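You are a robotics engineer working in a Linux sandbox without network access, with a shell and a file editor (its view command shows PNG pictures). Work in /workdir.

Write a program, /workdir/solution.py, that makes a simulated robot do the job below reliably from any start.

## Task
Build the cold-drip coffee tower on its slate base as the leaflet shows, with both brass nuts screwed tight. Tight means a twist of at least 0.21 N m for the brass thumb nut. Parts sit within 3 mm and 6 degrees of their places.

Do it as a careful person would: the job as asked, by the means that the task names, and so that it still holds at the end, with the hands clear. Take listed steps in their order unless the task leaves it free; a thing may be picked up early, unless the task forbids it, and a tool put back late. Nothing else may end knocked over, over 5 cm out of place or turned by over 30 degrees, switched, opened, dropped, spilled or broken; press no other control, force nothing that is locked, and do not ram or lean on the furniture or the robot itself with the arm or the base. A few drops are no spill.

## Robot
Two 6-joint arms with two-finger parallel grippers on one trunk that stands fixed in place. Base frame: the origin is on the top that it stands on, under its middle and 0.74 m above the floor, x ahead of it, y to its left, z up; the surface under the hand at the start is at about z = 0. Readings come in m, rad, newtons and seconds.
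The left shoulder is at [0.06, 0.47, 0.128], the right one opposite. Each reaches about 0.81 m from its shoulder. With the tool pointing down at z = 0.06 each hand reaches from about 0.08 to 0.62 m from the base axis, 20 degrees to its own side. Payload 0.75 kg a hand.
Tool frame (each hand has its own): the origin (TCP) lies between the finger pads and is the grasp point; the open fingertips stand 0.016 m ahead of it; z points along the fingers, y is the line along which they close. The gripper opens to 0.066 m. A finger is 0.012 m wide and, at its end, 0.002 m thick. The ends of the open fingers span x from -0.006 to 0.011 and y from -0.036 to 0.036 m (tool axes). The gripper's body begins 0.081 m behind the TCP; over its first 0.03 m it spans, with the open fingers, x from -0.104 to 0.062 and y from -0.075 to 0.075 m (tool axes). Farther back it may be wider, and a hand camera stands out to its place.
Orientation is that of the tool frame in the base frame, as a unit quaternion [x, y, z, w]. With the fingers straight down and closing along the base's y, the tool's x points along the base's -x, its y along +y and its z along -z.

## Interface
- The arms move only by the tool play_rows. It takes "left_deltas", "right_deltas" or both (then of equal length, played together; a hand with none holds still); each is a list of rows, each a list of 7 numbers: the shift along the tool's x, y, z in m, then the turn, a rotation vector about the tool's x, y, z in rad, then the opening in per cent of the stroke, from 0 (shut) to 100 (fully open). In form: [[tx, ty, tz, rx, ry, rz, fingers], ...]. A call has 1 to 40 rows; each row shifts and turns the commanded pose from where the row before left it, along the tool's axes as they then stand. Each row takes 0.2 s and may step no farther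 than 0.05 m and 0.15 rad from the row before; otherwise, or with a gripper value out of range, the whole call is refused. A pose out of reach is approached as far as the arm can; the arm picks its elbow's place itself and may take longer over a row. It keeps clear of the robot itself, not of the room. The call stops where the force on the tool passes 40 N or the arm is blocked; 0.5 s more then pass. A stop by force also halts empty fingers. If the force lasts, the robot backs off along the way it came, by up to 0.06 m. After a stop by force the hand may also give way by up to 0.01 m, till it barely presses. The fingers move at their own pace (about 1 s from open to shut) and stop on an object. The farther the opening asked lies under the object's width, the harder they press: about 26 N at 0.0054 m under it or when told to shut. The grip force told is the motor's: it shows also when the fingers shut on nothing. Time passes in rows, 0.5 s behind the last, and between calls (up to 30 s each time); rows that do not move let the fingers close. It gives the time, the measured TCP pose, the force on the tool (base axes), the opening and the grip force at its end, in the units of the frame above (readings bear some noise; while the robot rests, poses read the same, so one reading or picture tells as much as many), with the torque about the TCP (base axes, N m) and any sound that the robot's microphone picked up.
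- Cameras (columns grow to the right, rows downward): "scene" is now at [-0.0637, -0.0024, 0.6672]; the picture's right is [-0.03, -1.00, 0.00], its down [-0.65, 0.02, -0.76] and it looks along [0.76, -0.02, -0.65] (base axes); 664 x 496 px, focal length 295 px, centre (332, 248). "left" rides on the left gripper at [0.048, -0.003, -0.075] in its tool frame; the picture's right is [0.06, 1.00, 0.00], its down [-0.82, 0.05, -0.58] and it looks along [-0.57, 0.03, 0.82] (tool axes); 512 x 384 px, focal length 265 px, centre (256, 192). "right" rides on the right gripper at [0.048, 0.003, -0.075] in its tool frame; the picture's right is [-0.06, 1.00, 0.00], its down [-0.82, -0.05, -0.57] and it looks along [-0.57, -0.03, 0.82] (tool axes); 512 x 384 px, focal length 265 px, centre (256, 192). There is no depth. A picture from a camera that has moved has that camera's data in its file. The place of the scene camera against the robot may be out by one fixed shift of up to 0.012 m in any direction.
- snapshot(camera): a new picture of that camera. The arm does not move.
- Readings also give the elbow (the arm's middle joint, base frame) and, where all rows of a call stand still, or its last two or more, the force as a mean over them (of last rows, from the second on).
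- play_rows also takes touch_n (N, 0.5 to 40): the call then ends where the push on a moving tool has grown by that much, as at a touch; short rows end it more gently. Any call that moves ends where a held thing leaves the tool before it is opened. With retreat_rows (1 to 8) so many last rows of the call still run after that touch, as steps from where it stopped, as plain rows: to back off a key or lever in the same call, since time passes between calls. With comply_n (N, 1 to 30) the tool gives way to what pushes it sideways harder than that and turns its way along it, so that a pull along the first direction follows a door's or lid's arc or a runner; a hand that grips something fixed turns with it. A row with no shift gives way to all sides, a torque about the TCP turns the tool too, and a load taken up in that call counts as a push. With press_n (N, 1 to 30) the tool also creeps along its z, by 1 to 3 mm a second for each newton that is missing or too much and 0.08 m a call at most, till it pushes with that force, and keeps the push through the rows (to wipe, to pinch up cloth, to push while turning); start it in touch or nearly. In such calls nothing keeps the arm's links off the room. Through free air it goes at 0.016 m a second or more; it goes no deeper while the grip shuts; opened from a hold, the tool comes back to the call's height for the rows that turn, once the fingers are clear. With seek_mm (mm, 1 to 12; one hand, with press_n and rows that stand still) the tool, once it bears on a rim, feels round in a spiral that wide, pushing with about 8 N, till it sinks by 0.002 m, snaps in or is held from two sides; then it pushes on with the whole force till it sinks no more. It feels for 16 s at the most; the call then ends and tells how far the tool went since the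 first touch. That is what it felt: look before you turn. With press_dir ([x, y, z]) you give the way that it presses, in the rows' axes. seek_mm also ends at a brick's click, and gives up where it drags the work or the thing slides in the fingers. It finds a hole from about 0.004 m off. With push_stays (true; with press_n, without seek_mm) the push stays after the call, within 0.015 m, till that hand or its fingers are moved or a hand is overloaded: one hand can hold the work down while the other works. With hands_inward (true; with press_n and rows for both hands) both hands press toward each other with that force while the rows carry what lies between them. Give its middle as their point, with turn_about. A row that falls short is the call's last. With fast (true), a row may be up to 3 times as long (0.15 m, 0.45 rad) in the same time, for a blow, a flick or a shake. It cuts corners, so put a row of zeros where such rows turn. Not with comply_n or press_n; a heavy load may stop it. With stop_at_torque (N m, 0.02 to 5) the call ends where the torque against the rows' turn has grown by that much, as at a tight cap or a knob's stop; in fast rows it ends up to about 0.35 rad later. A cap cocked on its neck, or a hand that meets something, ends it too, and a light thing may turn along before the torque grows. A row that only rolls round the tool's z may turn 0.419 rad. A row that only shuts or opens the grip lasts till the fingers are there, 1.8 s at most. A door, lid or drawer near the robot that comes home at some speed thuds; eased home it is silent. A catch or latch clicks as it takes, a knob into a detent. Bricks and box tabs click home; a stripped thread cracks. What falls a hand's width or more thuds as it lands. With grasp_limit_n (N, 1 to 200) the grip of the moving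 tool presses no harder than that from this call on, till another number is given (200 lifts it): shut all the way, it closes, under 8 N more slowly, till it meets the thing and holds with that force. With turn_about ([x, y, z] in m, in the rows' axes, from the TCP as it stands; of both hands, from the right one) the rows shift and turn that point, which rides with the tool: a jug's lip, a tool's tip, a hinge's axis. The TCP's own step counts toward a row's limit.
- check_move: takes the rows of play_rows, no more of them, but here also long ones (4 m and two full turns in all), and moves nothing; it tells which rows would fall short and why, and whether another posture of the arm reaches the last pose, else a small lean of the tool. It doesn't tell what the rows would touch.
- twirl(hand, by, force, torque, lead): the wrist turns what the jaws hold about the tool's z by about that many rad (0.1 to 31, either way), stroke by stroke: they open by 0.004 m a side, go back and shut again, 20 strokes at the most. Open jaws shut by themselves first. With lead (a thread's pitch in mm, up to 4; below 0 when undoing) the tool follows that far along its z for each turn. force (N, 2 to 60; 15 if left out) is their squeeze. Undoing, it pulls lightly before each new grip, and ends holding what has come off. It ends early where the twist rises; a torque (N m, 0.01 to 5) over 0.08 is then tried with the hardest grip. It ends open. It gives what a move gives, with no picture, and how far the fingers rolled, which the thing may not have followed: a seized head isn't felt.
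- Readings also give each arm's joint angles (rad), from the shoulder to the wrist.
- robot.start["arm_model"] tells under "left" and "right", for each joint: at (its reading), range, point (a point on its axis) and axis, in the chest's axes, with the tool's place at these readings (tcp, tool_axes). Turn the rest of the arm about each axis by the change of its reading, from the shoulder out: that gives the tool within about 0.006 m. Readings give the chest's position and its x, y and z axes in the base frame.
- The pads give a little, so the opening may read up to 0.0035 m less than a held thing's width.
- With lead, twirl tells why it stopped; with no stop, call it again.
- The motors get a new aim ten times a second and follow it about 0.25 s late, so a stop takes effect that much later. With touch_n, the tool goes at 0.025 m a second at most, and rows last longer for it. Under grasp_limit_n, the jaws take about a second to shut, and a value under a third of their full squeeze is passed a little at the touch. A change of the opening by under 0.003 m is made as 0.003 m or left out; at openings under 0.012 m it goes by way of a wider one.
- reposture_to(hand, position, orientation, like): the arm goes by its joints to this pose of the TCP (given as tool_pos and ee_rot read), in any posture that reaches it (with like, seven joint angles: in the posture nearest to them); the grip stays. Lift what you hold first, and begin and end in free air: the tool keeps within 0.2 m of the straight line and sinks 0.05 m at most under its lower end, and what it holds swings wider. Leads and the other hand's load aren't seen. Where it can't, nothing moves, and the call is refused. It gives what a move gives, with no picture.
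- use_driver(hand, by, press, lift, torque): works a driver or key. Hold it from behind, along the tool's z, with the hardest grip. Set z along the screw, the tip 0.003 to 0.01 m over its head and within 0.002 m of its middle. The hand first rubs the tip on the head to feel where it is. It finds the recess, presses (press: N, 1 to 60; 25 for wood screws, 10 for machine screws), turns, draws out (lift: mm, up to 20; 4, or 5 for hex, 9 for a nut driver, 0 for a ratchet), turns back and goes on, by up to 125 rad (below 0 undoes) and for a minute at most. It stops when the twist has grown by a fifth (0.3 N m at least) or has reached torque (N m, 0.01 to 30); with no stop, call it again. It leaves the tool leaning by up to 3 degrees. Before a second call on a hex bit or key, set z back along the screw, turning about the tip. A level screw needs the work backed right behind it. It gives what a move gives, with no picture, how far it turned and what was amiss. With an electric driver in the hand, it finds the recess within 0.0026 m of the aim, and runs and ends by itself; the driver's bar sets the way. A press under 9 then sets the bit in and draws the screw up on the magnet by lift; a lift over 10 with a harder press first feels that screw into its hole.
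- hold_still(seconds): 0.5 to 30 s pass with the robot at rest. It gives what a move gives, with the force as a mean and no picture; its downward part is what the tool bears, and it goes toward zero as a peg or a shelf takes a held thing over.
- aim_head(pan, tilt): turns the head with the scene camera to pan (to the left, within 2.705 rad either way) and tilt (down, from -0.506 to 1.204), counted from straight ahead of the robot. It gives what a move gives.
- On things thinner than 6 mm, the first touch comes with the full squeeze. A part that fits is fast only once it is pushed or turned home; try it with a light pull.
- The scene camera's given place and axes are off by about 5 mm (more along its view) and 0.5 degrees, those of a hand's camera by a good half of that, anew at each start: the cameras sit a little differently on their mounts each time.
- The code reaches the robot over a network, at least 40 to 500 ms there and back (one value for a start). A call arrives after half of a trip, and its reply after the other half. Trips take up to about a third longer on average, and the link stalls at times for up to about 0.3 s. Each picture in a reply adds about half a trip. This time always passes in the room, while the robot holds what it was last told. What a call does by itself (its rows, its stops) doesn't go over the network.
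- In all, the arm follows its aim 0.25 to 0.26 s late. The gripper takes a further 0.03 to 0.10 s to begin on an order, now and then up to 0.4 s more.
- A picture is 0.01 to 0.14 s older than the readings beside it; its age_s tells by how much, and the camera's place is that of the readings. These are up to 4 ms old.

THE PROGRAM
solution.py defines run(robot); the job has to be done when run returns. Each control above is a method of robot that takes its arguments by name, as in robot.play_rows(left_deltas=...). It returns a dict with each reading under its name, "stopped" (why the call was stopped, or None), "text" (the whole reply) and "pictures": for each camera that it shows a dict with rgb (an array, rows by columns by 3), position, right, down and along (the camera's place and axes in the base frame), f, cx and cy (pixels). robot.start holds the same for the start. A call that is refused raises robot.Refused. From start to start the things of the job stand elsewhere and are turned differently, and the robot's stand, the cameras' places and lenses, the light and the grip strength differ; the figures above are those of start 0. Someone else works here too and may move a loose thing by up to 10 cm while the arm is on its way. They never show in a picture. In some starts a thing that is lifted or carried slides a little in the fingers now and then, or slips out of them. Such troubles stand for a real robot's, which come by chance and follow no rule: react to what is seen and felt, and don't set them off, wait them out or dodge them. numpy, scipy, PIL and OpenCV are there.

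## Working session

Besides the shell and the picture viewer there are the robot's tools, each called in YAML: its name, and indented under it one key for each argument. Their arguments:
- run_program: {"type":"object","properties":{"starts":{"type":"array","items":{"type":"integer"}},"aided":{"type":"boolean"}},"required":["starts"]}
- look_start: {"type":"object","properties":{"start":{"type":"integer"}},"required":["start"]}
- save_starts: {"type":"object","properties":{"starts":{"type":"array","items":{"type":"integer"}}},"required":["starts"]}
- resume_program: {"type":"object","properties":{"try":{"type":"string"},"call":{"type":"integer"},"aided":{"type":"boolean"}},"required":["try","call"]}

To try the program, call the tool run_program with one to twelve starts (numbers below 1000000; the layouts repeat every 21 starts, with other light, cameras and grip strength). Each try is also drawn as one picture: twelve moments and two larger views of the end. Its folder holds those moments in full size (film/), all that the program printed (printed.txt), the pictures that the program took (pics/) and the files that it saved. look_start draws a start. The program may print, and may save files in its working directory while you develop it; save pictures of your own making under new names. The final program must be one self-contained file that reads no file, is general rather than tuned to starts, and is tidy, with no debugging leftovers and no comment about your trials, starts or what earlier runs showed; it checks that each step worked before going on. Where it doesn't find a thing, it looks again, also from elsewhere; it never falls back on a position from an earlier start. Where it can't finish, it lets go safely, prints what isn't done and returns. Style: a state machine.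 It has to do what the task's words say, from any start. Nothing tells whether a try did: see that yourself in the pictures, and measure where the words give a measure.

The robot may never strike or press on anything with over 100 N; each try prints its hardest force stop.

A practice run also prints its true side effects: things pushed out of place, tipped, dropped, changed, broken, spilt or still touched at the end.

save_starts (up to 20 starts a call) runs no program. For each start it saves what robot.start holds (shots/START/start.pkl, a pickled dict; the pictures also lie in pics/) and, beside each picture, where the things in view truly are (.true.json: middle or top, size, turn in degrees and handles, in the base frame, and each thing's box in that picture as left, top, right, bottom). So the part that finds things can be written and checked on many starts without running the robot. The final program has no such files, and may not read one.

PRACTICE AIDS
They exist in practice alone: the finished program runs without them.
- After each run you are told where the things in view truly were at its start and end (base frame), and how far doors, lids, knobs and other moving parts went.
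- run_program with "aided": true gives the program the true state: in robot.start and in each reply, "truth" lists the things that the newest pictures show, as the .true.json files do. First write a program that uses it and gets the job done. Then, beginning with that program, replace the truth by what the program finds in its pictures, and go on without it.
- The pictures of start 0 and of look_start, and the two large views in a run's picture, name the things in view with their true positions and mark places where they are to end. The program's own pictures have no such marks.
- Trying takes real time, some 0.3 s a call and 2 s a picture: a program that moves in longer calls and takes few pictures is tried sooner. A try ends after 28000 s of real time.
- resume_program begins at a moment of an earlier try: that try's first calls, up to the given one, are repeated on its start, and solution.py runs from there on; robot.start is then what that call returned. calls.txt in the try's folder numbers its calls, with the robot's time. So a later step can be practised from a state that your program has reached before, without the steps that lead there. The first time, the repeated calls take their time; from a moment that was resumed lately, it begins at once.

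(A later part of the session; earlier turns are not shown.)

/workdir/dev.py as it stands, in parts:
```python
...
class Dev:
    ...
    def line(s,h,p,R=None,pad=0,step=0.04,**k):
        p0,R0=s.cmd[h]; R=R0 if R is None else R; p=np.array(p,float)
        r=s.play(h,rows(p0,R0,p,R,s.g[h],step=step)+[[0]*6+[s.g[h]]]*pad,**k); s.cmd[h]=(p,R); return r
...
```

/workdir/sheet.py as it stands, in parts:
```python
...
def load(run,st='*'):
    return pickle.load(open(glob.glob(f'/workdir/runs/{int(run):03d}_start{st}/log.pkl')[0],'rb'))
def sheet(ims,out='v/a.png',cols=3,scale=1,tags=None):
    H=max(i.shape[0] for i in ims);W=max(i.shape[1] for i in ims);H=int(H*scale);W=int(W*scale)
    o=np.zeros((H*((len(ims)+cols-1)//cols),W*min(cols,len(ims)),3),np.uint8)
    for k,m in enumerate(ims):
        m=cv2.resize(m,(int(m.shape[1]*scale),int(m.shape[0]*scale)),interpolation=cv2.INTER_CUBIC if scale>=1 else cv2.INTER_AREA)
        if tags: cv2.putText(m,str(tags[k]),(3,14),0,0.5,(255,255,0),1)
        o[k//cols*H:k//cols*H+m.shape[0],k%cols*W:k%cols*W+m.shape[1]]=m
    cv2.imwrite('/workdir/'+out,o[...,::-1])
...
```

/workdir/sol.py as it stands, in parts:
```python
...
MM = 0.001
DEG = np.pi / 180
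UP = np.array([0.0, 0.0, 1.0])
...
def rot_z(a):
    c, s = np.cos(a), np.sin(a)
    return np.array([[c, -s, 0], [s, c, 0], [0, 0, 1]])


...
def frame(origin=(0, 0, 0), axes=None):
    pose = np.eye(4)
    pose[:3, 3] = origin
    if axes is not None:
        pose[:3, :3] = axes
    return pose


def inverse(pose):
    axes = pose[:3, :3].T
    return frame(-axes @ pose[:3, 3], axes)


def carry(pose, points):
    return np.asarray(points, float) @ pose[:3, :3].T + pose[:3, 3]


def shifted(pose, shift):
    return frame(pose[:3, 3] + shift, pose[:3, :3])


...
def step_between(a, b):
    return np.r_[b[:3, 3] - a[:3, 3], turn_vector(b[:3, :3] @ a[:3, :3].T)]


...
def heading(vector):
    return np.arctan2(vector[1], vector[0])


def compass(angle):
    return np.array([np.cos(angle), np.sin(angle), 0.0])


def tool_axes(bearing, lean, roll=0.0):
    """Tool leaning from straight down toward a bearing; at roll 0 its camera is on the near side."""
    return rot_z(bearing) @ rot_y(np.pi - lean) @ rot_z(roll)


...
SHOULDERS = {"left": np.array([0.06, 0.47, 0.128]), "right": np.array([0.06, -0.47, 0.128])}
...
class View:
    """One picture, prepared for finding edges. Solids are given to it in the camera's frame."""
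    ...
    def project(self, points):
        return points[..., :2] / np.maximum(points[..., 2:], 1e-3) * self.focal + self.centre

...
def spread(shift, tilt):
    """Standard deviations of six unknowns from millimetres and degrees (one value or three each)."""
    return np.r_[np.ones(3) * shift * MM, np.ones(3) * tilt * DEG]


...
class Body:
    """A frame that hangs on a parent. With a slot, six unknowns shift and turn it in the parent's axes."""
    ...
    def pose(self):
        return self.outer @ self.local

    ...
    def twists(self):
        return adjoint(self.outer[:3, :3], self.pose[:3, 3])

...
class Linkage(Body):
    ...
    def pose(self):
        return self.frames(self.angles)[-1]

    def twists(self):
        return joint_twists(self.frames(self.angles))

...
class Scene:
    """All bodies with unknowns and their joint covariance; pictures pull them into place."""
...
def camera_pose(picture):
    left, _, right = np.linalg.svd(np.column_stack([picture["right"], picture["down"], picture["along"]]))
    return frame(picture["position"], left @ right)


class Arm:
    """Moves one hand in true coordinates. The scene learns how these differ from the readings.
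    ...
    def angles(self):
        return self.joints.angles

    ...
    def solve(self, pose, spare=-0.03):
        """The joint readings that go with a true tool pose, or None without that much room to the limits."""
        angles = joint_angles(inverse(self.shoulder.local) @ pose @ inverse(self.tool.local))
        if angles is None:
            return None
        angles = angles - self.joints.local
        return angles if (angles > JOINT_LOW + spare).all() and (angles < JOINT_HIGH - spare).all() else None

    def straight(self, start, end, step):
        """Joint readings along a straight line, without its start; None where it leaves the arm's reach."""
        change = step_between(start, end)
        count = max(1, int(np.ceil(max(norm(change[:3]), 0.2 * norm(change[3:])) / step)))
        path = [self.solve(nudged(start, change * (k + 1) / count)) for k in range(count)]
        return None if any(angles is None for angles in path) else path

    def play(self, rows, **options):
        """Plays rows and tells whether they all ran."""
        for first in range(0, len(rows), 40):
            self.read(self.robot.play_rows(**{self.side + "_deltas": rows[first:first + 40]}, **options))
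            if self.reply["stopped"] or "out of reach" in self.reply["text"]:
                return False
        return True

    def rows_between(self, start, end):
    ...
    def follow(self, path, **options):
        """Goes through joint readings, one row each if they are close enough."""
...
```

run_program:
  starts: [0,1,2]
  aided: true

```text
start 0: the program ran to its end; ended at 133 s after 94 calls; force stops 0; side effects: none; picture: runs/011_start0/film.png
truly, at the start (base frame, m): slate tower base middle [0.469, -0.029, 0.013], turned 146.0 degrees; cherry post middle [0.479, -0.411, 0.026], turned 93.0 degrees; cherry post middle [0.477, -0.361, 0.026], turned 93.0 degrees; wide tower shelf middle [0.48, -0.291, 0.021], turned -177.0 degrees; narrow tower shelf middle [0.475, -0.211, 0.021], turned -177.0 degrees; amber glass carafe middle [0.41, 0.149, 0.04], turned 92.0 degrees; china funnel middle [0.5, 0.151, 0.024], turned 92.0 degrees; glass brewing beaker middle [0.407, 0.247, 0.032], turned 92.0 degrees; steel coffee sieve middle [0.497, 0.249, 0.029], turned 92.0 degrees; drip spreader middle [0.624, 0.136, 0.021], turned 25.0 degrees; brass dripper middle [0.494, 0.347, 0.031], turned 92.0 degrees; blue water globe middle [0.384, 0.379, 0.042], turned -147.0 degrees; cherry globe stopper middle [0.579, 0.35, 0.022], turned 92.0 degrees; brass thumb nut middle [0.583, 0.222, 0.017], turned 92.0 degrees; brass thumb nut middle [0.581, 0.282, 0.017], turned 92.0 degrees; coffee tower leaflet middle [0.197, -0.036, 0.133], turned 86.0 degrees
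truly, at the end (base frame, m): slate tower base middle [0.469, -0.029, 0.013], turned 146.0 degrees; cherry post middle [0.479, -0.411, 0.026], turned 93.0 degrees; cherry post middle [0.477, -0.361, 0.026], turned 93.0 degrees; wide tower shelf middle [0.48, -0.291, 0.021], turned -177.0 degrees; narrow tower shelf middle [0.475, -0.211, 0.021], turned -177.0 degrees; amber glass carafe middle [0.41, 0.149, 0.04], turned 92.0 degrees; china funnel middle [0.5, 0.151, 0.024], turned 92.0 degrees; glass brewing beaker middle [0.407, 0.247, 0.032], turned 92.0 degrees; steel coffee sieve middle [0.497, 0.249, 0.029], turned 92.0 degrees; drip spreader middle [0.624, 0.136, 0.021], turned 25.0 degrees; brass dripper middle [0.494, 0.347, 0.031], turned 92.0 degrees; blue water globe middle [0.384, 0.379, 0.042], turned -147.0 degrees; cherry globe stopper middle [0.579, 0.35, 0.022], turned 92.0 degrees; brass thumb nut middle [0.583, 0.222, 0.017], turned 92.0 degrees; brass thumb nut middle [0.581, 0.282, 0.017], turned 92.0 degrees; tower frame board middle [0.481, -0.306, 0.008], turned 93.0 degrees

start 1: the program ran to its end; ended at 142 s after 94 calls; force stops 0; side effects: none; picture: runs/011_start1/film.png
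truly, at the start (base frame, m): slate tower base middle [0.509, -0.001, 0.013], turned -63.0 degrees; cherry post middle [0.541, -0.436, 0.026], turned 104.0 degrees; cherry post middle [0.529, -0.387, 0.026], turned 104.0 degrees; wide tower shelf middle [0.519, -0.317, 0.021], turned -166.0 degrees; narrow tower shelf middle [0.499, -0.24, 0.021], turned -166.0 degrees; amber glass carafe middle [0.413, 0.163, 0.04], turned -106.0 degrees; china funnel middle [0.66, -0.005, 0.015], turned 147.0 degrees; glass brewing beaker middle [0.437, 0.266, 0.032], turned 92.0 degrees; steel coffee sieve middle [0.527, 0.269, 0.029], turned 92.0 degrees; drip spreader middle [0.616, 0.174, 0.022], turned 92.0 degrees; brass dripper middle [0.524, 0.367, 0.031], turned 92.0 degrees; blue water globe middle [0.432, 0.39, 0.042], turned -73.0 degrees; cherry globe stopper middle [0.609, 0.37, 0.022], turned 92.0 degrees; brass thumb nut middle [0.613, 0.242, 0.017], turned 92.0 degrees; brass thumb nut middle [0.6, 0.292, 0.017], turned 55.0 degrees; coffee tower leaflet middle [0.217, -0.026, 0.133], turned 92.0 degrees
truly, at the end (base frame, m): slate tower base middle [0.509, -0.001, 0.013], turned -63.0 degrees; cherry post middle [0.541, -0.436, 0.026], turned 104.0 degrees; cherry post middle [0.529, -0.387, 0.026], turned 104.0 degrees; wide tower shelf middle [0.519, -0.317, 0.021], turned -166.0 degrees; narrow tower shelf middle [0.499, -0.24, 0.021], turned -166.0 degrees; amber glass carafe middle [0.413, 0.163, 0.04], turned -106.0 degrees; china funnel middle [0.66, -0.005, 0.015], turned 147.0 degrees; glass brewing beaker middle [0.437, 0.266, 0.032], turned 92.0 degrees; steel coffee sieve middle [0.527, 0.269, 0.029], turned 92.0 degrees; drip spreader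 middle [0.616, 0.174, 0.022], turned 92.0 degrees; brass dripper middle [0.524, 0.367, 0.031], turned 92.0 degrees; blue water globe middle [0.432, 0.39, 0.042], turned -73.0 degrees; cherry globe stopper middle [0.609, 0.37, 0.022], turned 92.0 degrees; brass thumb nut middle [0.613, 0.242, 0.017], turned 92.0 degrees; brass thumb nut middle [0.6, 0.292, 0.017], turned 55.0 degrees; tower frame board middle [0.522, -0.332, 0.008], turned 104.0 degrees

start 2: the program ran to its end; ended at 157 s after 94 calls; force stops 0; side effects: none; picture: runs/011_start2/film.png
truly, at the start (base frame, m): slate tower base middle [0.443, -0.109, 0.013], turned 95.0 degrees; cherry post middle [0.402, -0.525, 0.026], turned 88.0 degrees; cherry post middle [0.403, -0.475, 0.026], turned 88.0 degrees; wide tower shelf middle [0.412, -0.405, 0.021], turned 178.0 degrees; narrow tower shelf middle [0.415, -0.325, 0.021], turned 178.0 degrees; amber glass carafe middle [0.361, 0.094, 0.036], turned -23.0 degrees; china funnel middle [0.513, 0.07, 0.024], turned 80.0 degrees; glass brewing beaker middle [0.32, 0.293, 0.023], turned -40.0 degrees; steel coffee sieve middle [0.53, 0.167, 0.029], turned 80.0 degrees; drip spreader middle [0.597, 0.055, 0.022], turned 80.0 degrees; brass dripper middle [0.555, 0.226, 0.03], turned -111.0 degrees; blue water globe middle [0.49, 0.29, 0.042], turned -101.0 degrees; cherry globe stopper middle [0.631, 0.248, 0.022], turned 80.0 degrees; brass thumb nut middle [0.576, 0.323, 0.014], turned 162.0 degrees; brass thumb nut middle [0.63, 0.192, 0.017], turned -107.0 degrees; coffee tower leaflet middle [0.157, -0.136, 0.133], turned 75.0 degrees
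truly, at the end (base frame, m): slate tower base middle [0.443, -0.109, 0.013], turned 95.0 degrees; cherry post middle [0.402, -0.525, 0.026], turned 88.0 degrees; cherry post middle [0.403, -0.475, 0.026], turned 88.0 degrees; wide tower shelf middle [0.412, -0.405, 0.021], turned 178.0 degrees; narrow tower shelf middle [0.415, -0.325, 0.021], turned 178.0 degrees; amber glass carafe middle [0.361, 0.094, 0.036], turned -23.0 degrees; china funnel middle [0.513, 0.07, 0.024], turned 80.0 degrees; glass brewing beaker middle [0.32, 0.293, 0.023], turned -40.0 degrees; steel coffee sieve middle [0.53, 0.167, 0.029], turned 80.0 degrees; drip spreader middle [0.597, 0.055, 0.022], turned 80.0 degrees; brass dripper middle [0.555, 0.226, 0.03], turned -111.0 degrees; blue water globe middle [0.49, 0.29, 0.042], turned -101.0 degrees; cherry globe stopper middle [0.631, 0.248, 0.022], turned 80.0 degrees; brass thumb nut middle [0.576, 0.323, 0.014], turned 162.0 degrees; brass thumb nut middle [0.63, 0.192, 0.017], turned -107.0 degrees; tower frame board middle [0.412, -0.42, 0.008], turned 88.0 degrees
```

```bash
cd /workdir && python3 - <<'E'
import pickle,numpy as np
np.set_printoptions(precision=1,suppress=True,linewidth=200)
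A=[]
for s in range(3):
    R=pickle.load(open(f'runs/011_start{s}/rec.pkl','rb')); A+=R
    if s==0:
        t=0
        for r in R[:28]: print(r['tag'].ljust(6),'err',r['err'][:3]*1e3,'want',(r['q']-r['q0'])*1e3,'left',(r['q']-r['q1'])*1e3,'rev',(r['l1']!=r['l0'])*1,'%.1f'%(r['t']-t)); t=r['t']
for tag in ('down25','down12','down6','down3','down0','fix0','fix1','fix2'):
    E=np.array([r['err'] for r in A if r['tag']==tag]); print(tag,np.sqrt((E[:,:3]**2).mean(0))*1e3,np.abs(E[:,:3]).max(0)*1e3,np.sqrt((E[:,3:]**2).mean(0))*57.3, np.sqrt(np.mean([(r['q']-r['q1'])**2 for r in A if r['tag']==tag],0))*1e3)
E
```

```text
down25 err [ 0.8 -1.2  2. ] want [  -1.7   24.7   73.8 -111.3  -75.3  129.9] left [ 2.4  0.7  3.9 -1.   1.1  2.9] rev [0 0 0 0 0 0] 19.0
down12 err [-1.5  0.4 -1.3] want [  2.4  16.3  25.5 -42.3 -23.4  52.7] left [-0.3  2.1 -5.2 -4.4 -0.7  3.7] rev [1 0 0 0 0 0] 1.4
down6  err [ 0.5 -0.6 -1.3] want [ -0.3   9.8   4.1 -24.5 -11.5  27.8] left [-0.3 -5.   4.   2.5 -4.4  1.8] rev [1 0 0 0 0 0] 1.0
down3  err [ 0.6 -0.5  0.8] want [-0.3 -1.   8.5 -7.8 -9.7 14. ] left [ 0.  -0.9  2.1  6.1 -0.5 -7. ] rev [0 1 0 0 0 0] 1.0
down0  err [-0.7 -0.8  0.9] want [ 0.   3.2  6.4 -4.4 -5.7  5.4] left [ 2.   3.3 -2.1 -3.2  1.2  0.4] rev [0 1 0 0 0 0] 0.9
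fix0   err [-0.6 -0.7  0.4] want [ 1.7  2.8 -4.   0.1  2.5 -3.6] left [ 1.6  2.8 -4.2  4.   3.4 -0.6] rev [1 0 1 0 1 1] 1.1
fix1   err [-0.3  1.4 -0.3] want [ 1.6  2.8 -4.2  4.   3.4 -0.6] left [-2.9  0.7 -1.9  2.1 -1.1 -0.6] rev [0 0 0 1 0 0] 1.0
fix2   err [ 0.3 -0.7 -0.8] want [-2.9  0.7 -1.9  2.1 -1.1 -0.6] left [  3.7  -1.2   0.9 -10.    5.6   4.4] rev [1 0 0 0 1 0] 1.0
fix0   err [1.2 2.7 1.6] want [  2.6  -0.7   1.4 -10.7   4.3   4.7] left [ -7.2  -0.2   1.2  17.3  -2.5 -19.3] rev [1 1 1 1 1 1] 0.9
fix1   err [-0.3  0.7 -0.8] want [ -7.2  -0.2   1.2  17.3  -2.5 -19.3] left [-1.  -0.8  0.9 -7.8 -2.8 10.7] rev [1 0 0 1 1 1] 1.0
fix2   err [-0.2 -1.4  0.1] want [-1.  -0.8  0.9 -7.8 -2.8 10.7] left [ 2.  -0.4  0.6  1.1 -1.1 -7.3] rev [0 0 0 1 0 1] 1.0
fix0   err [-1.  -0.8  0. ] want [ 6.1  5.6 -4.5 -2.   1.3 -1.7] left [ 1.6  2.7 -4.3  2.1  1.5  3.3] rev [1 1 1 0 1 1] 1.0
fix1   err [ 0.2  0.5 -1.2] want [ 1.6  2.7 -4.3  2.1  1.5  3.3] left [  1.2  -2.2   3.6 -17.8  -0.   12.3] rev [0 0 0 1 0 1] 1.0
fix2   err [0.3 0.8 0.4] want [  1.2  -2.2   3.6 -17.8  -0.   12.3] left [-3.4 -1.6  3.7  3.3 -7.3 -3.7] rev [0 1 1 1 0 0] 1.0
down25 err [ 1.5 -0.1 -0.2] want [   0.8  -16.7  134.9   -2.9 -118.5    7. ] left [ -0.8 -10.6  18.1   1.6 -12.7  -0. ] rev [1 1 1 1 1 1] 6.0
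down12 err [ 0.8  0.  -0.3] want [ -0.8 -13.7  66.4   1.6 -58.   -0. ] left [ 0.3 -0.5 -1.4 -2.   5.5 -3. ] rev [1 0 0 1 0 0] 1.4
down6  err [ 0.  -0.3  2.8] want [  0.3  -1.1  19.5  -2.  -14.8  -3. ] left [ -0.1  -0.6  10.4   1.8 -10.1   2. ] rev [1 0 0 1 0 1] 1.0
down3  err [-0.2  0.2 -2.1] want [ -0.1  -0.7  20.6   1.8 -20.1   2. ] left [ 0.3 -0.2 -6.2 -2.   4.8 -0. ] rev [0 0 0 1 0 1] 1.0
down0  err [0.2 0.4 0.3] want [ 0.3 -0.2  3.8 -2.  -5.1 -0. ] left [-0.1 -0.3  1.3 -2.2 -0.5 -0. ] rev [0 0 0 1 0 0] 1.0
fix0   err [-0.6  0.3 -0.6] want [-2.2 -5.8  9.9 -1.  -3.6 -2.4] left [-1.5  4.4 -9.9  4.2  8.1 -0.4] rev [1 0 0 0 0 1] 1.1
fix1   err [-0.5  0.2  1.8] want [-1.5  4.4 -9.9  4.2  8.1 -0.4] left [-0.5  2.8  1.3  1.2 -3.1  0.6] rev [0 1 1 1 1 0] 1.0
fix2   err [-0.1 -1.4 -0.4] want [-0.5  2.8  1.3  1.2 -3.1  0.6] left [ 3.6  1.1 -3.9 -3.7  5.6  6.6] rev [0 0 1 0 1 0] 1.0
fix0   err [ 0.7 -0.9  0.6] want [ 4.1 -4.1  9.6 -4.  -2.7  7.2] left [-0.4 -3.4  7.4  5.8 -4.3 -8.8] rev [1 1 0 1 0 1] 1.0
fix1   err [1.1 0.8 0.5] want [-0.4 -3.4  7.4  5.8 -4.3 -8.8] left [-0.4 -3.7  7.6 -4.2 -4.   0.2] rev [1 0 0 1 0 1] 1.1
fix2   err [-0.9 -0.  -3.2] want [-0.4 -3.7  7.6 -4.2 -4.   0.2] left [-0.5 -2.9 -3.1  2.8 -2.9  0.2] rev [0 0 0 1 0 0] 1.0
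fix0   err [-0.9  1.1  0.3] want [ -0.6   4.8 -19.1   2.8   5.4   0.1] left [-0.9  5.3 -8.  -2.2  4.1  0.1] rev [0 1 1 1 1 0] 1.3
fix1   err [-0.3  0.7  2.5] want [-0.9  5.3 -8.  -2.2  4.1  0.1] left [-0.4  4.7 -0.7 -2.1  0.6  1.1] rev [0 0 0 1 0 0] 1.1
fix2   err [-0.1 -1.1  1.4] want [-0.4  4.7 -0.7 -2.1  0.6  1.1] left [ 2.5  0.4  3.5 -1.8 -2.6  5.1] rev [0 0 0 0 0 0] 1.0
down25 [0.7 0.9 1.7] [1.5 2.1 3.6] [0.1 0.3 0.1] [2.  4.4 7.  6.8 6.2 7.3]
down12 [0.6 0.6 0.9] [1.5 1.5 3. ] [0.1 0.2 0.1] [1.  2.2 3.8 7.8 3.4 8.6]
down6 [0.4 0.9 1.1] [1.2 3.  2.8] [0.2 0.2 0.1] [1.2 2.  4.7 4.7 4.2 6.3]
down3 [0.4 0.9 1. ] [0.9 2.6 2.1] [0.1 0.2 0.2] [1.4 2.2 3.7 5.9 3.7 6.9]
down0 [0.4 0.5 1.4] [0.7 1.  3.4] [0.2 0.2 0.2] [0.8 2.2 3.1 3.8 3.2 4.6]
fix0 [0.8 0.9 1.4] [1.9 2.7 3.9] [0.2 0.3 0.2] [1.8 2.7 3.9 7.1 4.2 7.7]
fix1 [0.6 0.7 1.3] [1.5 1.4 3.2] [0.2 0.2 0.2] [1.5 2.  3.2 7.4 3.9 8.6]
fix2 [0.6 0.8 1.1] [1.6 2.5 3.2] [0.2 0.2 0.2] [1.7 1.6 3.2 6.1 4.5 7.5]
```

```bash
cd /workdir && cat > solution.py <<'E'
import sys; sys.path.insert(0,'/workdir')
from sol import *
import pickle
def run(robot):
    sc=Scene(); arms={h:Arm(robot,h,sc) for h in SHOULDERS}; rec=[]
    def joint(a,q):
        n=int(np.ceil(np.abs(q-a.angles).max()/0.08)); a.follow(list(np.linspace(a.angles,q,n+1)[1:]))
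    h='left'; s=1
    a=arms[h]; joint(a,a.solve(frame(SHOULDERS[h]*[1,1,0]+compass(heading(a.pose[:3,3]-SHOULDERS[h]))*.42+[0,0,.33],tool_axes(heading(a.pose[:3,3]-SHOULDERS[h]),20*DEG))))
    joint(a,a.solve(frame(SHOULDERS[h]*[1,1,0]+[.56,0,.2],tool_axes(0,35*DEG))))
    def step(v,tag,pad=1,n=1,**k):
        v=a.pose[:3,:3].T@np.array(v)*MM/n; a.play([[*map(float,v),0,0,0,100]]*n+[[0]*6+[100]]*pad,**k)
        rec.append(dict(tag=tag,p=np.array(a.reply['left_tool_pos']),q=a.angles.copy(),t=a.reply['time_s'],text=a.reply['text']))
    for i in range(8): step([0,0,0],'zero')
    for d in (1,-1):
        for i in range(24): step([0,d*.3,0],'y%d'%d)
    for i in range(16): step([0,.01,0],'tiny')
    for i in range(16): step([0,1,0],'y1mm',pad=0)
    for i in range(16): step([0,1,0],'y1mm pad5',pad=5)
    for i in range(16): step([0,1,0],'y1mm touch',touch_n=30)
    for i in range(16): step([0,1,0],'y1mm comply',comply_n=30)
    for i in range(16): step([0,1,0],'y1mm fast',fast=True)
    for i in range(16): step([0,1,0],'y1mm torque',stop_at_torque=4)
    for i in range(36): step([0,0,-1],'z-1mm')
    for i in range(36): step([0,0,1],'z+1mm')
    pickle.dump(rec,open('rec.pkl','wb'))
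E
```

```text
(no output)
```

run_program:
  starts: [0]
  aided: true

```text
start 0: the program ran to its end; ended at 256 s after 242 calls; force stops 0; side effects: none; picture: runs/012_start0/film.png
truly, at the start (base frame, m): slate tower base middle [0.469, -0.029, 0.013], turned 146.0 degrees; cherry post middle [0.479, -0.411, 0.026], turned 93.0 degrees; cherry post middle [0.477, -0.361, 0.026], turned 93.0 degrees; wide tower shelf middle [0.48, -0.291, 0.021], turned -177.0 degrees; narrow tower shelf middle [0.475, -0.211, 0.021], turned -177.0 degrees; amber glass carafe middle [0.41, 0.149, 0.04], turned 92.0 degrees; china funnel middle [0.5, 0.151, 0.024], turned 92.0 degrees; glass brewing beaker middle [0.407, 0.247, 0.032], turned 92.0 degrees; steel coffee sieve middle [0.497, 0.249, 0.029], turned 92.0 degrees; drip spreader middle [0.624, 0.136, 0.021], turned 25.0 degrees; brass dripper middle [0.494, 0.347, 0.031], turned 92.0 degrees; blue water globe middle [0.384, 0.379, 0.042], turned -147.0 degrees; cherry globe stopper middle [0.579, 0.35, 0.022], turned 92.0 degrees; brass thumb nut middle [0.583, 0.222, 0.017], turned 92.0 degrees; brass thumb nut middle [0.581, 0.282, 0.017], turned 92.0 degrees; coffee tower leaflet middle [0.197, -0.036, 0.133], turned 86.0 degrees
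truly, at the end (base frame, m): slate tower base middle [0.469, -0.029, 0.013], turned 146.0 degrees; cherry post middle [0.479, -0.411, 0.026], turned 93.0 degrees; cherry post middle [0.477, -0.361, 0.026], turned 93.0 degrees; wide tower shelf middle [0.48, -0.291, 0.021], turned -177.0 degrees; narrow tower shelf middle [0.475, -0.211, 0.021], turned -177.0 degrees; amber glass carafe middle [0.41, 0.149, 0.04], turned 92.0 degrees; china funnel middle [0.5, 0.151, 0.024], turned 92.0 degrees; glass brewing beaker middle [0.407, 0.247, 0.032], turned 92.0 degrees; steel coffee sieve middle [0.497, 0.249, 0.029], turned 92.0 degrees; drip spreader middle [0.624, 0.136, 0.021], turned 25.0 degrees; brass dripper middle [0.494, 0.347, 0.031], turned 92.0 degrees; blue water globe middle [0.384, 0.379, 0.042], turned -147.0 degrees; cherry globe stopper middle [0.579, 0.35, 0.022], turned 92.0 degrees; brass thumb nut middle [0.583, 0.222, 0.017], turned 92.0 degrees; brass thumb nut middle [0.581, 0.282, 0.017], turned 92.0 degrees; coffee tower leaflet middle [0.197, -0.036, 0.133], turned 86.0 degrees
```

```bash
cd /workdir && cat > rec.py <<'E'
import pickle,numpy as np,sys,glob
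np.set_printoptions(precision=1,suppress=True,linewidth=250)
R=pickle.load(open(glob.glob(f'runs/{sys.argv[1]}_start*/rec.pkl')[0],'rb'))
for tag in dict.fromkeys(r['tag'] for r in R):
    I=[i for i,r in enumerate(R) if r['tag']==tag]; P=np.array([R[i]['p'] for i in I])-R[max(I[0]-1,0)]['p']
    print(tag,'%.2f s'%((R[I[-1]]['t']-R[I[0]]['t'])/(len(I)-1)))
    for k in range(3): print('  ','xyz'[k],' '.join('%.1f'%x for x in P[:,k]*1e3))
E
python3 rec.py 012; cat runs/012*/printed.txt | tail -5
```

```text
zero 1.00 s
   x 0.0 0.0 0.0 0.0 0.0 0.0 0.0 0.0
   y 0.0 0.0 0.0 0.0 0.0 0.0 0.0 0.0
   z 0.0 0.0 0.0 0.0 0.0 0.0 0.0 0.0
y1 1.00 s
   x 0.0 0.3 0.3 0.3 0.4 0.4 0.4 0.4 0.4 0.3 0.3 0.3 0.3 0.5 0.5 0.5 0.5 0.5 0.5 0.8 0.6 0.5 0.7 0.7
   y 0.0 0.0 -0.5 -0.5 -0.5 -0.5 -0.5 -0.5 -0.5 0.2 0.2 0.2 0.2 0.9 0.9 1.4 1.4 1.4 1.4 1.4 2.1 2.6 3.1 3.1
   z -0.1 -0.8 -1.2 -1.2 -1.3 -1.3 -1.3 -1.3 -1.3 -1.7 -1.7 -1.7 -1.7 -1.4 -1.4 -1.4 -1.4 -1.4 -1.4 -3.4 -3.5 -3.5 -3.6 -3.6
y-1 1.01 s
   x 0.0 0.0 0.0 0.0 0.0 0.0 0.1 0.1 -0.1 0.1 0.1 0.1 -0.1 0.0 0.0 0.2 0.2 0.2 0.2 0.2 0.2 0.2 0.2 0.2
   y 0.0 0.0 0.0 0.0 0.0 0.0 0.0 0.0 -0.7 -1.4 -1.4 -1.4 -1.9 -2.4 -2.4 -2.9 -2.9 -2.9 -3.4 -3.4 -3.9 -3.9 -3.9 -3.9
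   z 0.0 0.0 0.0 0.0 0.0 0.0 0.0 0.0 0.1 -0.1 -0.1 -0.2 0.0 0.0 0.0 -0.2 -0.2 -0.2 -0.2 -0.2 -0.4 -0.4 -0.4 -0.4
tiny 1.01 s
   x 0.0 0.0 0.0 0.0 0.0 0.0 0.0 0.0 0.0 0.0 0.0 0.0 0.0 0.0 0.0 0.0
   y 0.0 0.0 0.0 0.0 0.0 0.0 0.0 0.0 0.0 0.0 0.0 0.0 0.0 0.0 0.0 0.0
   z 0.0 0.0 0.0 0.0 0.0 0.0 0.0 0.0 0.0 0.0 0.0 0.0 0.0 0.0 0.0 -0.1
y1mm 0.80 s
   x 0.0 0.0 -0.1 -0.2 -0.3 -0.5 -0.3 -0.2 -0.5 -0.2 -0.2 -0.5 -0.5 -0.4 -0.5 -0.5
   y 0.0 0.0 0.7 1.3 2.0 3.6 4.2 4.9 6.8 7.4 7.4 9.4 9.4 10.3 11.3 11.4
   z 0.1 0.1 0.0 0.0 0.1 0.2 0.2 0.2 0.2 0.2 0.2 0.2 0.2 0.2 0.1 0.1
y1mm pad5 1.80 s
   x 0.2 0.0 0.0 0.0 0.0 -0.1 -0.2 -0.2 -0.3 -0.4 -0.4 -0.7 -0.4 -0.4 -0.8 -0.8
   y 1.7 2.5 4.1 4.8 5.3 7.1 8.1 10.3 11.1 12.3 12.3 13.1 13.9 15.0 17.5 17.5
   z 0.3 0.2 0.1 0.3 0.3 0.2 0.2 0.3 0.3 0.4 0.4 0.4 0.6 0.4 -1.9 -1.9
y1mm touch 1.00 s
   x 0.0 -0.1 0.1 0.0 0.0 -0.2 -0.2 -0.1 0.0 -0.3 -0.4 -0.7 -0.7 -0.6 -0.7 -0.7
   y 0.4 1.9 2.7 3.5 4.0 5.2 7.1 8.0 8.8 10.0 10.8 12.8 13.3 14.8 15.2 16.4
   z 0.1 0.2 0.0 0.3 0.1 -0.1 -0.4 -0.6 -0.2 -0.5 -0.4 -0.7 -0.7 -2.0 -2.0 -2.1
y1mm comply 1.01 s
   x 0.0 -0.2 0.1 -0.1 0.1 -0.3 -0.3 0.0 -0.1 -0.1 -0.2 -0.2 -0.2 -0.2 0.0 0.2
   y 0.2 1.8 2.3 4.3 4.8 6.6 6.6 8.2 9.0 9.6 11.2 11.6 13.0 13.4 14.7 14.9
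   z 0.0 0.4 -0.4 -0.6 -0.4 -0.3 -0.3 -0.4 -0.3 -0.1 -1.2 -1.3 -1.5 -1.4 -1.2 -1.2
y1mm fast 1.02 s
   x -0.2 -0.1 -0.2 -0.2 -0.4 -0.4 0.0 -0.3 -0.1 0.2 0.1 0.0 0.0 0.0 0.1 0.0
   y 1.6 3.1 3.6 5.3 6.1 7.8 8.2 10.0 10.2 11.4 11.8 13.2 13.2 14.6 16.1 16.6
   z -0.2 0.1 0.1 0.0 0.0 0.0 1.2 1.3 1.5 1.5 0.9 1.0 0.6 1.1 1.1 1.1
y1mm torque 1.01 s
   x -0.4 -0.3 -0.3 0.0 0.2 0.5 0.5 0.4 0.2 0.1 0.1 -0.7 -0.7 -0.8 -0.9 -0.3
   y 0.7 1.3 3.2 3.7 5.1 5.6 6.7 7.1 9.2 10.2 10.3 12.7 12.7 14.2 14.5 15.8
   z 0.0 0.0 -0.6 -0.7 -0.4 -0.1 0.1 0.1 0.2 0.2 0.2 -0.5 -0.5 -0.3 -0.3 -0.7
z-1mm 1.00 s
   x 0.3 0.3 0.6 1.7 1.7 1.7 0.8 1.1 0.6 0.7 1.0 1.1 1.0 0.7 0.7 0.6 0.6 0.5 0.5 -0.2 -0.2 0.1 -0.1 -0.1 -0.3 -0.2 -0.4 -0.4 -0.5 -0.8 -0.5 0.3 -0.1 -0.1 -0.1 -0.5
   y 0.1 0.3 0.3 0.9 1.4 1.4 1.5 1.4 1.6 1.6 1.6 1.6 1.5 1.4 1.3 1.2 1.2 1.4 1.3 1.0 1.0 1.2 1.3 1.4 1.4 1.2 1.1 1.1 1.4 1.3 1.4 1.6 1.4 1.4 1.3 1.3
   z -0.5 -1.6 -1.9 -1.1 -1.6 -1.6 -4.3 -5.3 -6.1 -6.4 -7.1 -7.6 -8.7 -10.1 -11.0 -11.5 -13.4 -14.2 -14.7 -17.6 -17.6 -18.5 -19.7 -20.4 -21.3 -22.9 -23.9 -23.9 -25.4 -26.4 -26.6 -27.4 -28.5 -29.8 -31.0 -32.4
z+1mm 1.00 s
   x 0.0 0.0 -0.1 -0.5 -0.6 -0.9 -1.3 -1.6 -0.9 -1.0 -1.2 -0.6 -1.0 -0.1 -0.3 0.6 0.6 0.6 0.5 0.6 0.5 0.8 0.9 1.2 1.6 1.4 0.9 0.7 0.2 0.6 0.4 0.2 0.5 0.5 0.2 0.2
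   y 0.0 0.0 -0.1 -0.3 -0.5 -0.6 -0.8 -0.8 -0.9 -1.0 -1.0 -0.5 -0.4 -0.4 -0.5 -0.5 -0.5 -0.4 -0.2 -0.4 -0.4 -0.4 -0.4 -0.4 -0.3 -0.4 -0.7 -0.8 -0.8 -0.5 -0.6 -0.7 -0.8 -0.7 -0.5 -0.5
   z -0.1 0.0 -0.1 -0.4 -0.4 -0.6 -0.4 -0.3 2.2 2.2 2.5 4.3 4.1 6.1 6.0 9.2 9.2 10.4 10.8 11.6 12.8 14.0 14.5 15.4 17.2 17.1 16.7 16.6 17.0 18.6 18.5 18.5 19.0 19.3 20.4 20.4
```

```bash
cd /workdir && cat > solution.py <<'E'
import sys; sys.path.insert(0,'/workdir')
from sol import *
import pickle
def run(robot):
    sc=Scene(); arms={h:Arm(robot,h,sc) for h in SHOULDERS}; rec=[]
    def joint(a,q):
        n=int(np.ceil(np.abs(q-a.angles).max()/0.08)); a.follow(list(np.linspace(a.angles,q,n+1)[1:]))
    h='left'; s=1
    a=arms[h]; joint(a,a.solve(frame(SHOULDERS[h]*[1,1,0]+compass(heading(a.pose[:3,3]-SHOULDERS[h]))*.42+[0,0,.33],tool_axes(heading(a.pose[:3,3]-SHOULDERS[h]),20*DEG))))
    rng=np.random.default_rng(int(a.pose[0,3]*1e6))
    def trim(P,mode):
        e=step_between(a.pose,P); T=a.joints.twists(); p=a.pose[:3,3]; J=np.vstack([T[:3]+np.cross(T[3:].T,p).T,T[3:]])
        if mode[0]=='w': W=np.diag((np.array([2,1,2,8,8,8])*1e-3)**2); L=np.diag(spread((.2,.2,1),.4)**2)
        else: W=np.diag((np.array([8,8,8,8,8,8])*1e-3)**2); L=np.diag(spread((.2,.2,.5),.2)**2)
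        dq=W@J.T@np.linalg.solve(J@W@J.T+L,e)*mode[2]
        big=np.abs(dq)*a.LEVER>.15*MM; sg=np.sign(dq)*big
        extra=sg*np.maximum(0,mode[1]*a.DRAG-sg*a.lead)
        c0=a.angles+a.lead; c1=c0+dq+extra
        a.play(a.rows_between(c0,c1)+a.rows_between(c1,c1)); a.lead=np.clip(c1-a.angles,-a.DRAG,a.DRAG)
    for lean,off,z in ((50,25,.13),(30,0,.2),(70,25,.15)):
        P=frame(SHOULDERS[h]*[1,1,0]+compass(-s*10*DEG)*.58+[0,0,z],tool_axes(-s*(10+off)*DEG,lean*DEG))
        for mode in (('w',-1,.8),('w',0,.8),('w',.6,.7),('a',-1,.8),('a',0,.7)):
            joint(a,a.solve(shifted(P,UP*.04))); a.follow(a.straight(a.pose,P,.008))
            for k in range(3):
                Q=shifted(P,rng.normal(size=3)*1.2*MM*[1,1,0]); E=[step_between(Q,a.pose)]
                for j in range(5): trim(Q,mode); E.append(step_between(Q,a.pose))
                rec.append((mode,np.array(E)))
    pickle.dump(rec,open('rec.pkl','wb'))
E
```

```text
(no output)
```

run_program:
  starts: [0,1,2]
  aided: true

```text
start 0: the program ran to its end; ended at 285 s after 256 calls; force stops 0; side effects: none; picture: runs/013_start0/film.png
truly, at the start (base frame, m): slate tower base middle [0.469, -0.029, 0.013], turned 146.0 degrees; cherry post middle [0.479, -0.411, 0.026], turned 93.0 degrees; cherry post middle [0.477, -0.361, 0.026], turned 93.0 degrees; wide tower shelf middle [0.48, -0.291, 0.021], turned -177.0 degrees; narrow tower shelf middle [0.475, -0.211, 0.021], turned -177.0 degrees; amber glass carafe middle [0.41, 0.149, 0.04], turned 92.0 degrees; china funnel middle [0.5, 0.151, 0.024], turned 92.0 degrees; glass brewing beaker middle [0.407, 0.247, 0.032], turned 92.0 degrees; steel coffee sieve middle [0.497, 0.249, 0.029], turned 92.0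 degrees; drip spreader middle [0.624, 0.136, 0.021], turned 25.0 degrees; brass dripper middle [0.494, 0.347, 0.031], turned 92.0 degrees; blue water globe middle [0.384, 0.379, 0.042], turned -147.0 degrees; cherry globe stopper middle [0.579, 0.35, 0.022], turned 92.0 degrees; brass thumb nut middle [0.583, 0.222, 0.017], turned 92.0 degrees; brass thumb nut middle [0.581, 0.282, 0.017], turned 92.0 degrees; coffee tower leaflet middle [0.197, -0.036, 0.133], turned 86.0 degrees
truly, at the end (base frame, m): slate tower base middle [0.469, -0.029, 0.013], turned 146.0 degrees; cherry post middle [0.479, -0.411, 0.026], turned 93.0 degrees; cherry post middle [0.477, -0.361, 0.026], turned 93.0 degrees; wide tower shelf middle [0.48, -0.291, 0.021], turned -177.0 degrees; narrow tower shelf middle [0.475, -0.211, 0.021], turned -177.0 degrees; amber glass carafe middle [0.41, 0.149, 0.04], turned 92.0 degrees; china funnel middle [0.5, 0.151, 0.024], turned 92.0 degrees; glass brewing beaker middle [0.407, 0.247, 0.032], turned 92.0 degrees; steel coffee sieve middle [0.497, 0.249, 0.029], turned 92.0 degrees; drip spreader middle [0.624, 0.136, 0.021], turned 25.0 degrees; brass dripper middle [0.494, 0.347, 0.031], turned 92.0 degrees; blue water globe middle [0.384, 0.379, 0.042], turned -147.0 degrees; cherry globe stopper middle [0.579, 0.35, 0.022], turned 92.0 degrees; brass thumb nut middle [0.583, 0.222, 0.017], turned 92.0 degrees; brass thumb nut middle [0.581, 0.282, 0.017], turned 92.0 degrees; coffee tower leaflet middle [0.197, -0.036, 0.133], turned 86.0 degrees

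start 1: the program ran to its end; ended at 310 s after 256 calls; force stops 0; side effects: none; picture: runs/013_start1/film.png
truly, at the start (base frame, m): slate tower base middle [0.509, -0.001, 0.013], turned -63.0 degrees; cherry post middle [0.541, -0.436, 0.026], turned 104.0 degrees; cherry post middle [0.529, -0.387, 0.026], turned 104.0 degrees; wide tower shelf middle [0.519, -0.317, 0.021], turned -166.0 degrees; narrow tower shelf middle [0.499, -0.24, 0.021], turned -166.0 degrees; amber glass carafe middle [0.413, 0.163, 0.04], turned -106.0 degrees; china funnel middle [0.66, -0.005, 0.015], turned 147.0 degrees; glass brewing beaker middle [0.437, 0.266, 0.032], turned 92.0 degrees; steel coffee sieve middle [0.527, 0.269, 0.029], turned 92.0 degrees; drip spreader middle [0.616, 0.174, 0.022], turned 92.0 degrees; brass dripper middle [0.524, 0.367, 0.031], turned 92.0 degrees; blue water globe middle [0.432, 0.39, 0.042], turned -73.0 degrees; cherry globe stopper middle [0.609, 0.37, 0.022], turned 92.0 degrees; brass thumb nut middle [0.613, 0.242, 0.017], turned 92.0 degrees; brass thumb nut middle [0.6, 0.292, 0.017], turned 55.0 degrees; coffee tower leaflet middle [0.217, -0.026, 0.133], turned 92.0 degrees
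truly, at the end (base frame, m): slate tower base middle [0.509, -0.001, 0.013], turned -63.0 degrees; cherry post middle [0.541, -0.436, 0.026], turned 104.0 degrees; cherry post middle [0.529, -0.387, 0.026], turned 104.0 degrees; wide tower shelf middle [0.519, -0.317, 0.021], turned -166.0 degrees; narrow tower shelf middle [0.499, -0.24, 0.021], turned -166.0 degrees; amber glass carafe middle [0.413, 0.163, 0.04], turned -106.0 degrees; china funnel middle [0.66, -0.005, 0.015], turned 147.0 degrees; glass brewing beaker middle [0.437, 0.266, 0.032], turned 92.0 degrees; steel coffee sieve middle [0.527, 0.269, 0.029], turned 92.0 degrees; drip spreader middle [0.616, 0.174, 0.022], turned 92.0 degrees; brass dripper middle [0.524, 0.367, 0.031], turned 92.0 degrees; blue water globe middle [0.432, 0.39, 0.042], turned -73.0 degrees; cherry globe stopper middle [0.609, 0.37, 0.022], turned 92.0 degrees; brass thumb nut middle [0.613, 0.242, 0.017], turned 92.0 degrees; brass thumb nut middle [0.6, 0.292, 0.017], turned 55.0 degrees; tower glassware board middle [0.522, 0.269, 0.021], turned 92.0 degrees

start 2: the program ran to its end; ended at 350 s after 256 calls; force stops 0; side effects: none; picture: runs/013_start2/film.png
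truly, at the start (base frame, m): slate tower base middle [0.443, -0.109, 0.013], turned 95.0 degrees; cherry post middle [0.402, -0.525, 0.026], turned 88.0 degrees; cherry post middle [0.403, -0.475, 0.026], turned 88.0 degrees; wide tower shelf middle [0.412, -0.405, 0.021], turned 178.0 degrees; narrow tower shelf middle [0.415, -0.325, 0.021], turned 178.0 degrees; amber glass carafe middle [0.361, 0.094, 0.036], turned -23.0 degrees; china funnel middle [0.513, 0.07, 0.024], turned 80.0 degrees; glass brewing beaker middle [0.32, 0.293, 0.023], turned -40.0 degrees; steel coffee sieve middle [0.53, 0.167, 0.029], turned 80.0 degrees; drip spreader middle [0.597, 0.055, 0.022], turned 80.0 degrees; brass dripper middle [0.555, 0.226, 0.03], turned -111.0 degrees; blue water globe middle [0.49, 0.29, 0.042], turned -101.0 degrees; cherry globe stopper middle [0.631, 0.248, 0.022], turned 80.0 degrees; brass thumb nut middle [0.576, 0.323, 0.014], turned 162.0 degrees; brass thumb nut middle [0.63, 0.192, 0.017], turned -107.0 degrees; coffee tower leaflet middle [0.157, -0.136, 0.133], turned 75.0 degrees
truly, at the end (base frame, m): slate tower base middle [0.443, -0.109, 0.013], turned 95.0 degrees; cherry post middle [0.402, -0.525, 0.026], turned 88.0 degrees; cherry post middle [0.403, -0.475, 0.026], turned 88.0 degrees; wide tower shelf middle [0.412, -0.405, 0.021], turned 178.0 degrees; narrow tower shelf middle [0.415, -0.325, 0.021], turned 178.0 degrees; amber glass carafe middle [0.361, 0.094, 0.036], turned -23.0 degrees; china funnel middle [0.513, 0.07, 0.024], turned 80.0 degrees; glass brewing beaker middle [0.32, 0.293, 0.023], turned -40.0 degrees; steel coffee sieve middle [0.53, 0.167, 0.029], turned 80.0 degrees; drip spreader middle [0.597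, 0.055, 0.022], turned 80.0 degrees; brass dripper middle [0.555, 0.226, 0.03], turned -111.0 degrees; blue water globe middle [0.49, 0.29, 0.042], turned -101.0 degrees; cherry globe stopper middle [0.631, 0.248, 0.022], turned 80.0 degrees; brass thumb nut middle [0.576, 0.323, 0.014], turned 162.0 degrees; brass thumb nut middle [0.63, 0.192, 0.017], turned -107.0 degrees; coffee tower leaflet middle [0.157, -0.136, 0.133], turned 75.0 degrees
```

```bash
cd /workdir && python3 - <<'E'
import pickle,numpy as np
np.set_printoptions(precision=2,suppress=True,linewidth=250)
R=sum([pickle.load(open(f'runs/013_start{s}/rec.pkl','rb')) for s in range(3)],[])
for m in dict.fromkeys(r[0] for r in R):
    E=np.array([r[1] for r in R if r[0]==m]); l=np.hypot(E[...,0],E[...,1])*1e3
    print(m,'lat',np.sqrt((l**2).mean(0)),'hit',(np.minimum.accumulate(l,1)<.5).mean(0),'z',np.sqrt((E[...,2]**2).mean(0))*1e3,'deg',np.sqrt((E[...,3:]**2).sum(2).mean(0))*57.3)
E
```

```text
('w', -1, 0.8) lat [2.46 1.83 1.32 1.08 0.89 0.66] hit [0.   0.04 0.15 0.26 0.48 0.59] z [1.72 1.67 1.7  1.84 1.57 1.55] deg [0.61 0.62 0.63 0.75 0.74 0.72]
('w', 0, 0.8) lat [2.09 1.34 1.06 0.95 0.78 0.78] hit [0.   0.22 0.3  0.41 0.56 0.67] z [1.96 1.48 1.66 1.49 1.49 1.39] deg [0.45 0.48 0.63 0.61 0.59 0.51]
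('w', 0.6, 0.7) lat [2.04 1.13 0.89 0.84 0.8  0.67] hit [0.11 0.11 0.41 0.56 0.67 0.81] z [1.34 1.2  1.33 1.45 1.29 1.  ] deg [0.49 0.46 0.48 0.51 0.52 0.52]
('a', -1, 0.8) lat [2.65 1.94 1.36 0.96 0.93 0.93] hit [0.07 0.19 0.19 0.44 0.52 0.56] z [2.57 1.8  2.31 2.8  2.66 2.56] deg [0.4  0.31 0.32 0.41 0.44 0.44]
('a', 0, 0.7) lat [2.27 2.12 1.29 0.81 0.91 0.76] hit [0.07 0.15 0.22 0.41 0.52 0.63] z [1.65 1.54 1.56 1.77 1.65 1.61] deg [0.32 0.35 0.33 0.34 0.33 0.32]
```

```bash
cd /workdir
cat > t1.py <<'E'
from replay import *
ims=[]
for s in (1,2,11,12):
    st,T=pickle.load(open(f'runs/010_start{s}/start.pkl','rb')); L=load(10,s); e=L[0]
    t=[t for t in T if 'leaflet' in t['name']][0]; P=frame(np.array(t['centre'])*[1,1,0],rot_z(t['yaw']*DEG))
    v=View(e['pic'],Body(None,camera_pose(e['pic'])))
    m=e['pic']['rgb'].copy()
    for a,b in (((-210,97,0),(210,97,0)),((-210,-97,0),(-210,97,0)),((210,-97,0),(210,97,0)),((-210,0,265),(210,0,265)),((-210,30,265),(210,30,265))):
        u=v.project(carry(inverse(v.camera.pose)@P,np.array([a,b])*MM)); cv2.line(m,tuple(u[0].astype(int)),tuple(u[1].astype(int)),(0,255,0),1)
    ims.append(m)
sheet(ims,cols=2,scale=1.3)
E
python3 t1.py
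```

```text
Traceback (most recent call last):
  File "/workdir/t1.py", line 5, in <module>
    t=[t for t in T if 'leaflet' in t['name']][0]; P=frame(np.array(t['centre'])*[1,1,0],rot_z(t['yaw']*DEG))
      ~~~~~~~~~~~~~~~~~~~~~~~~~~~~~~~~~~~~~~~~^^^
IndexError: list index out of range
```

View /workdir/v/a.png

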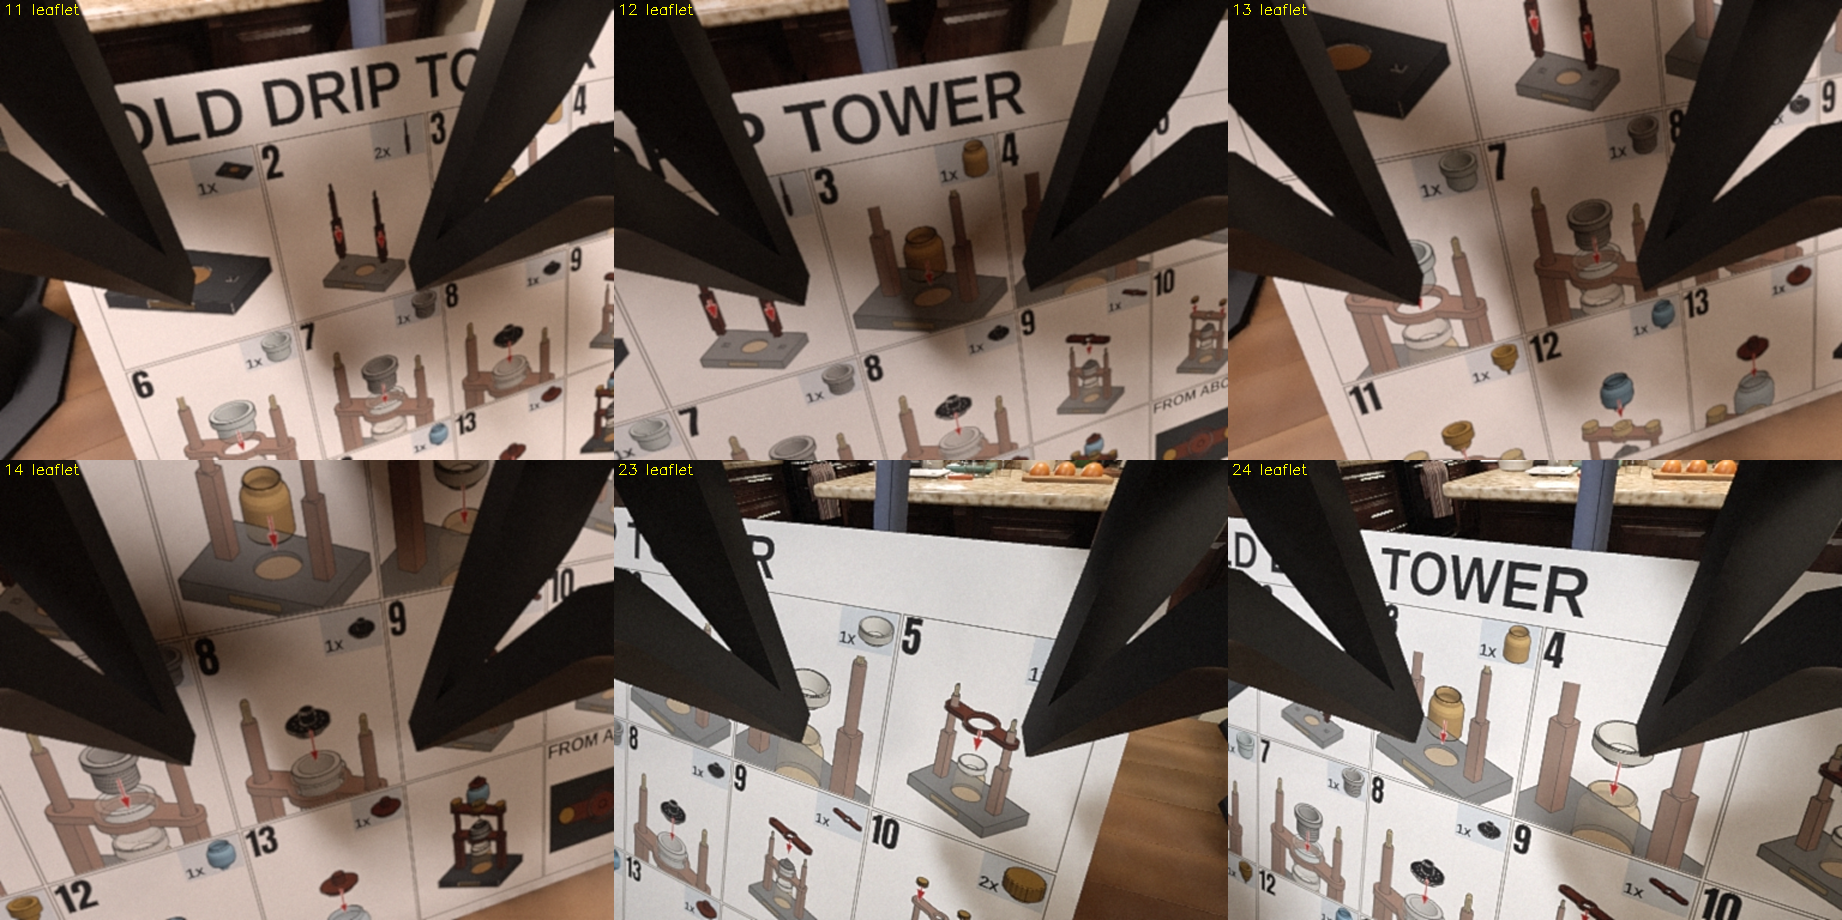

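```bash
cd /workdir && sed -i "s/t=\[t for t in T if/t=[t for t in shot_truth(s) if/" t1.py && sed -i 's/scale=1.3/scale=1/' t1.py && rm v/a.png && python3 t1.py
```

```text
(no output)
```

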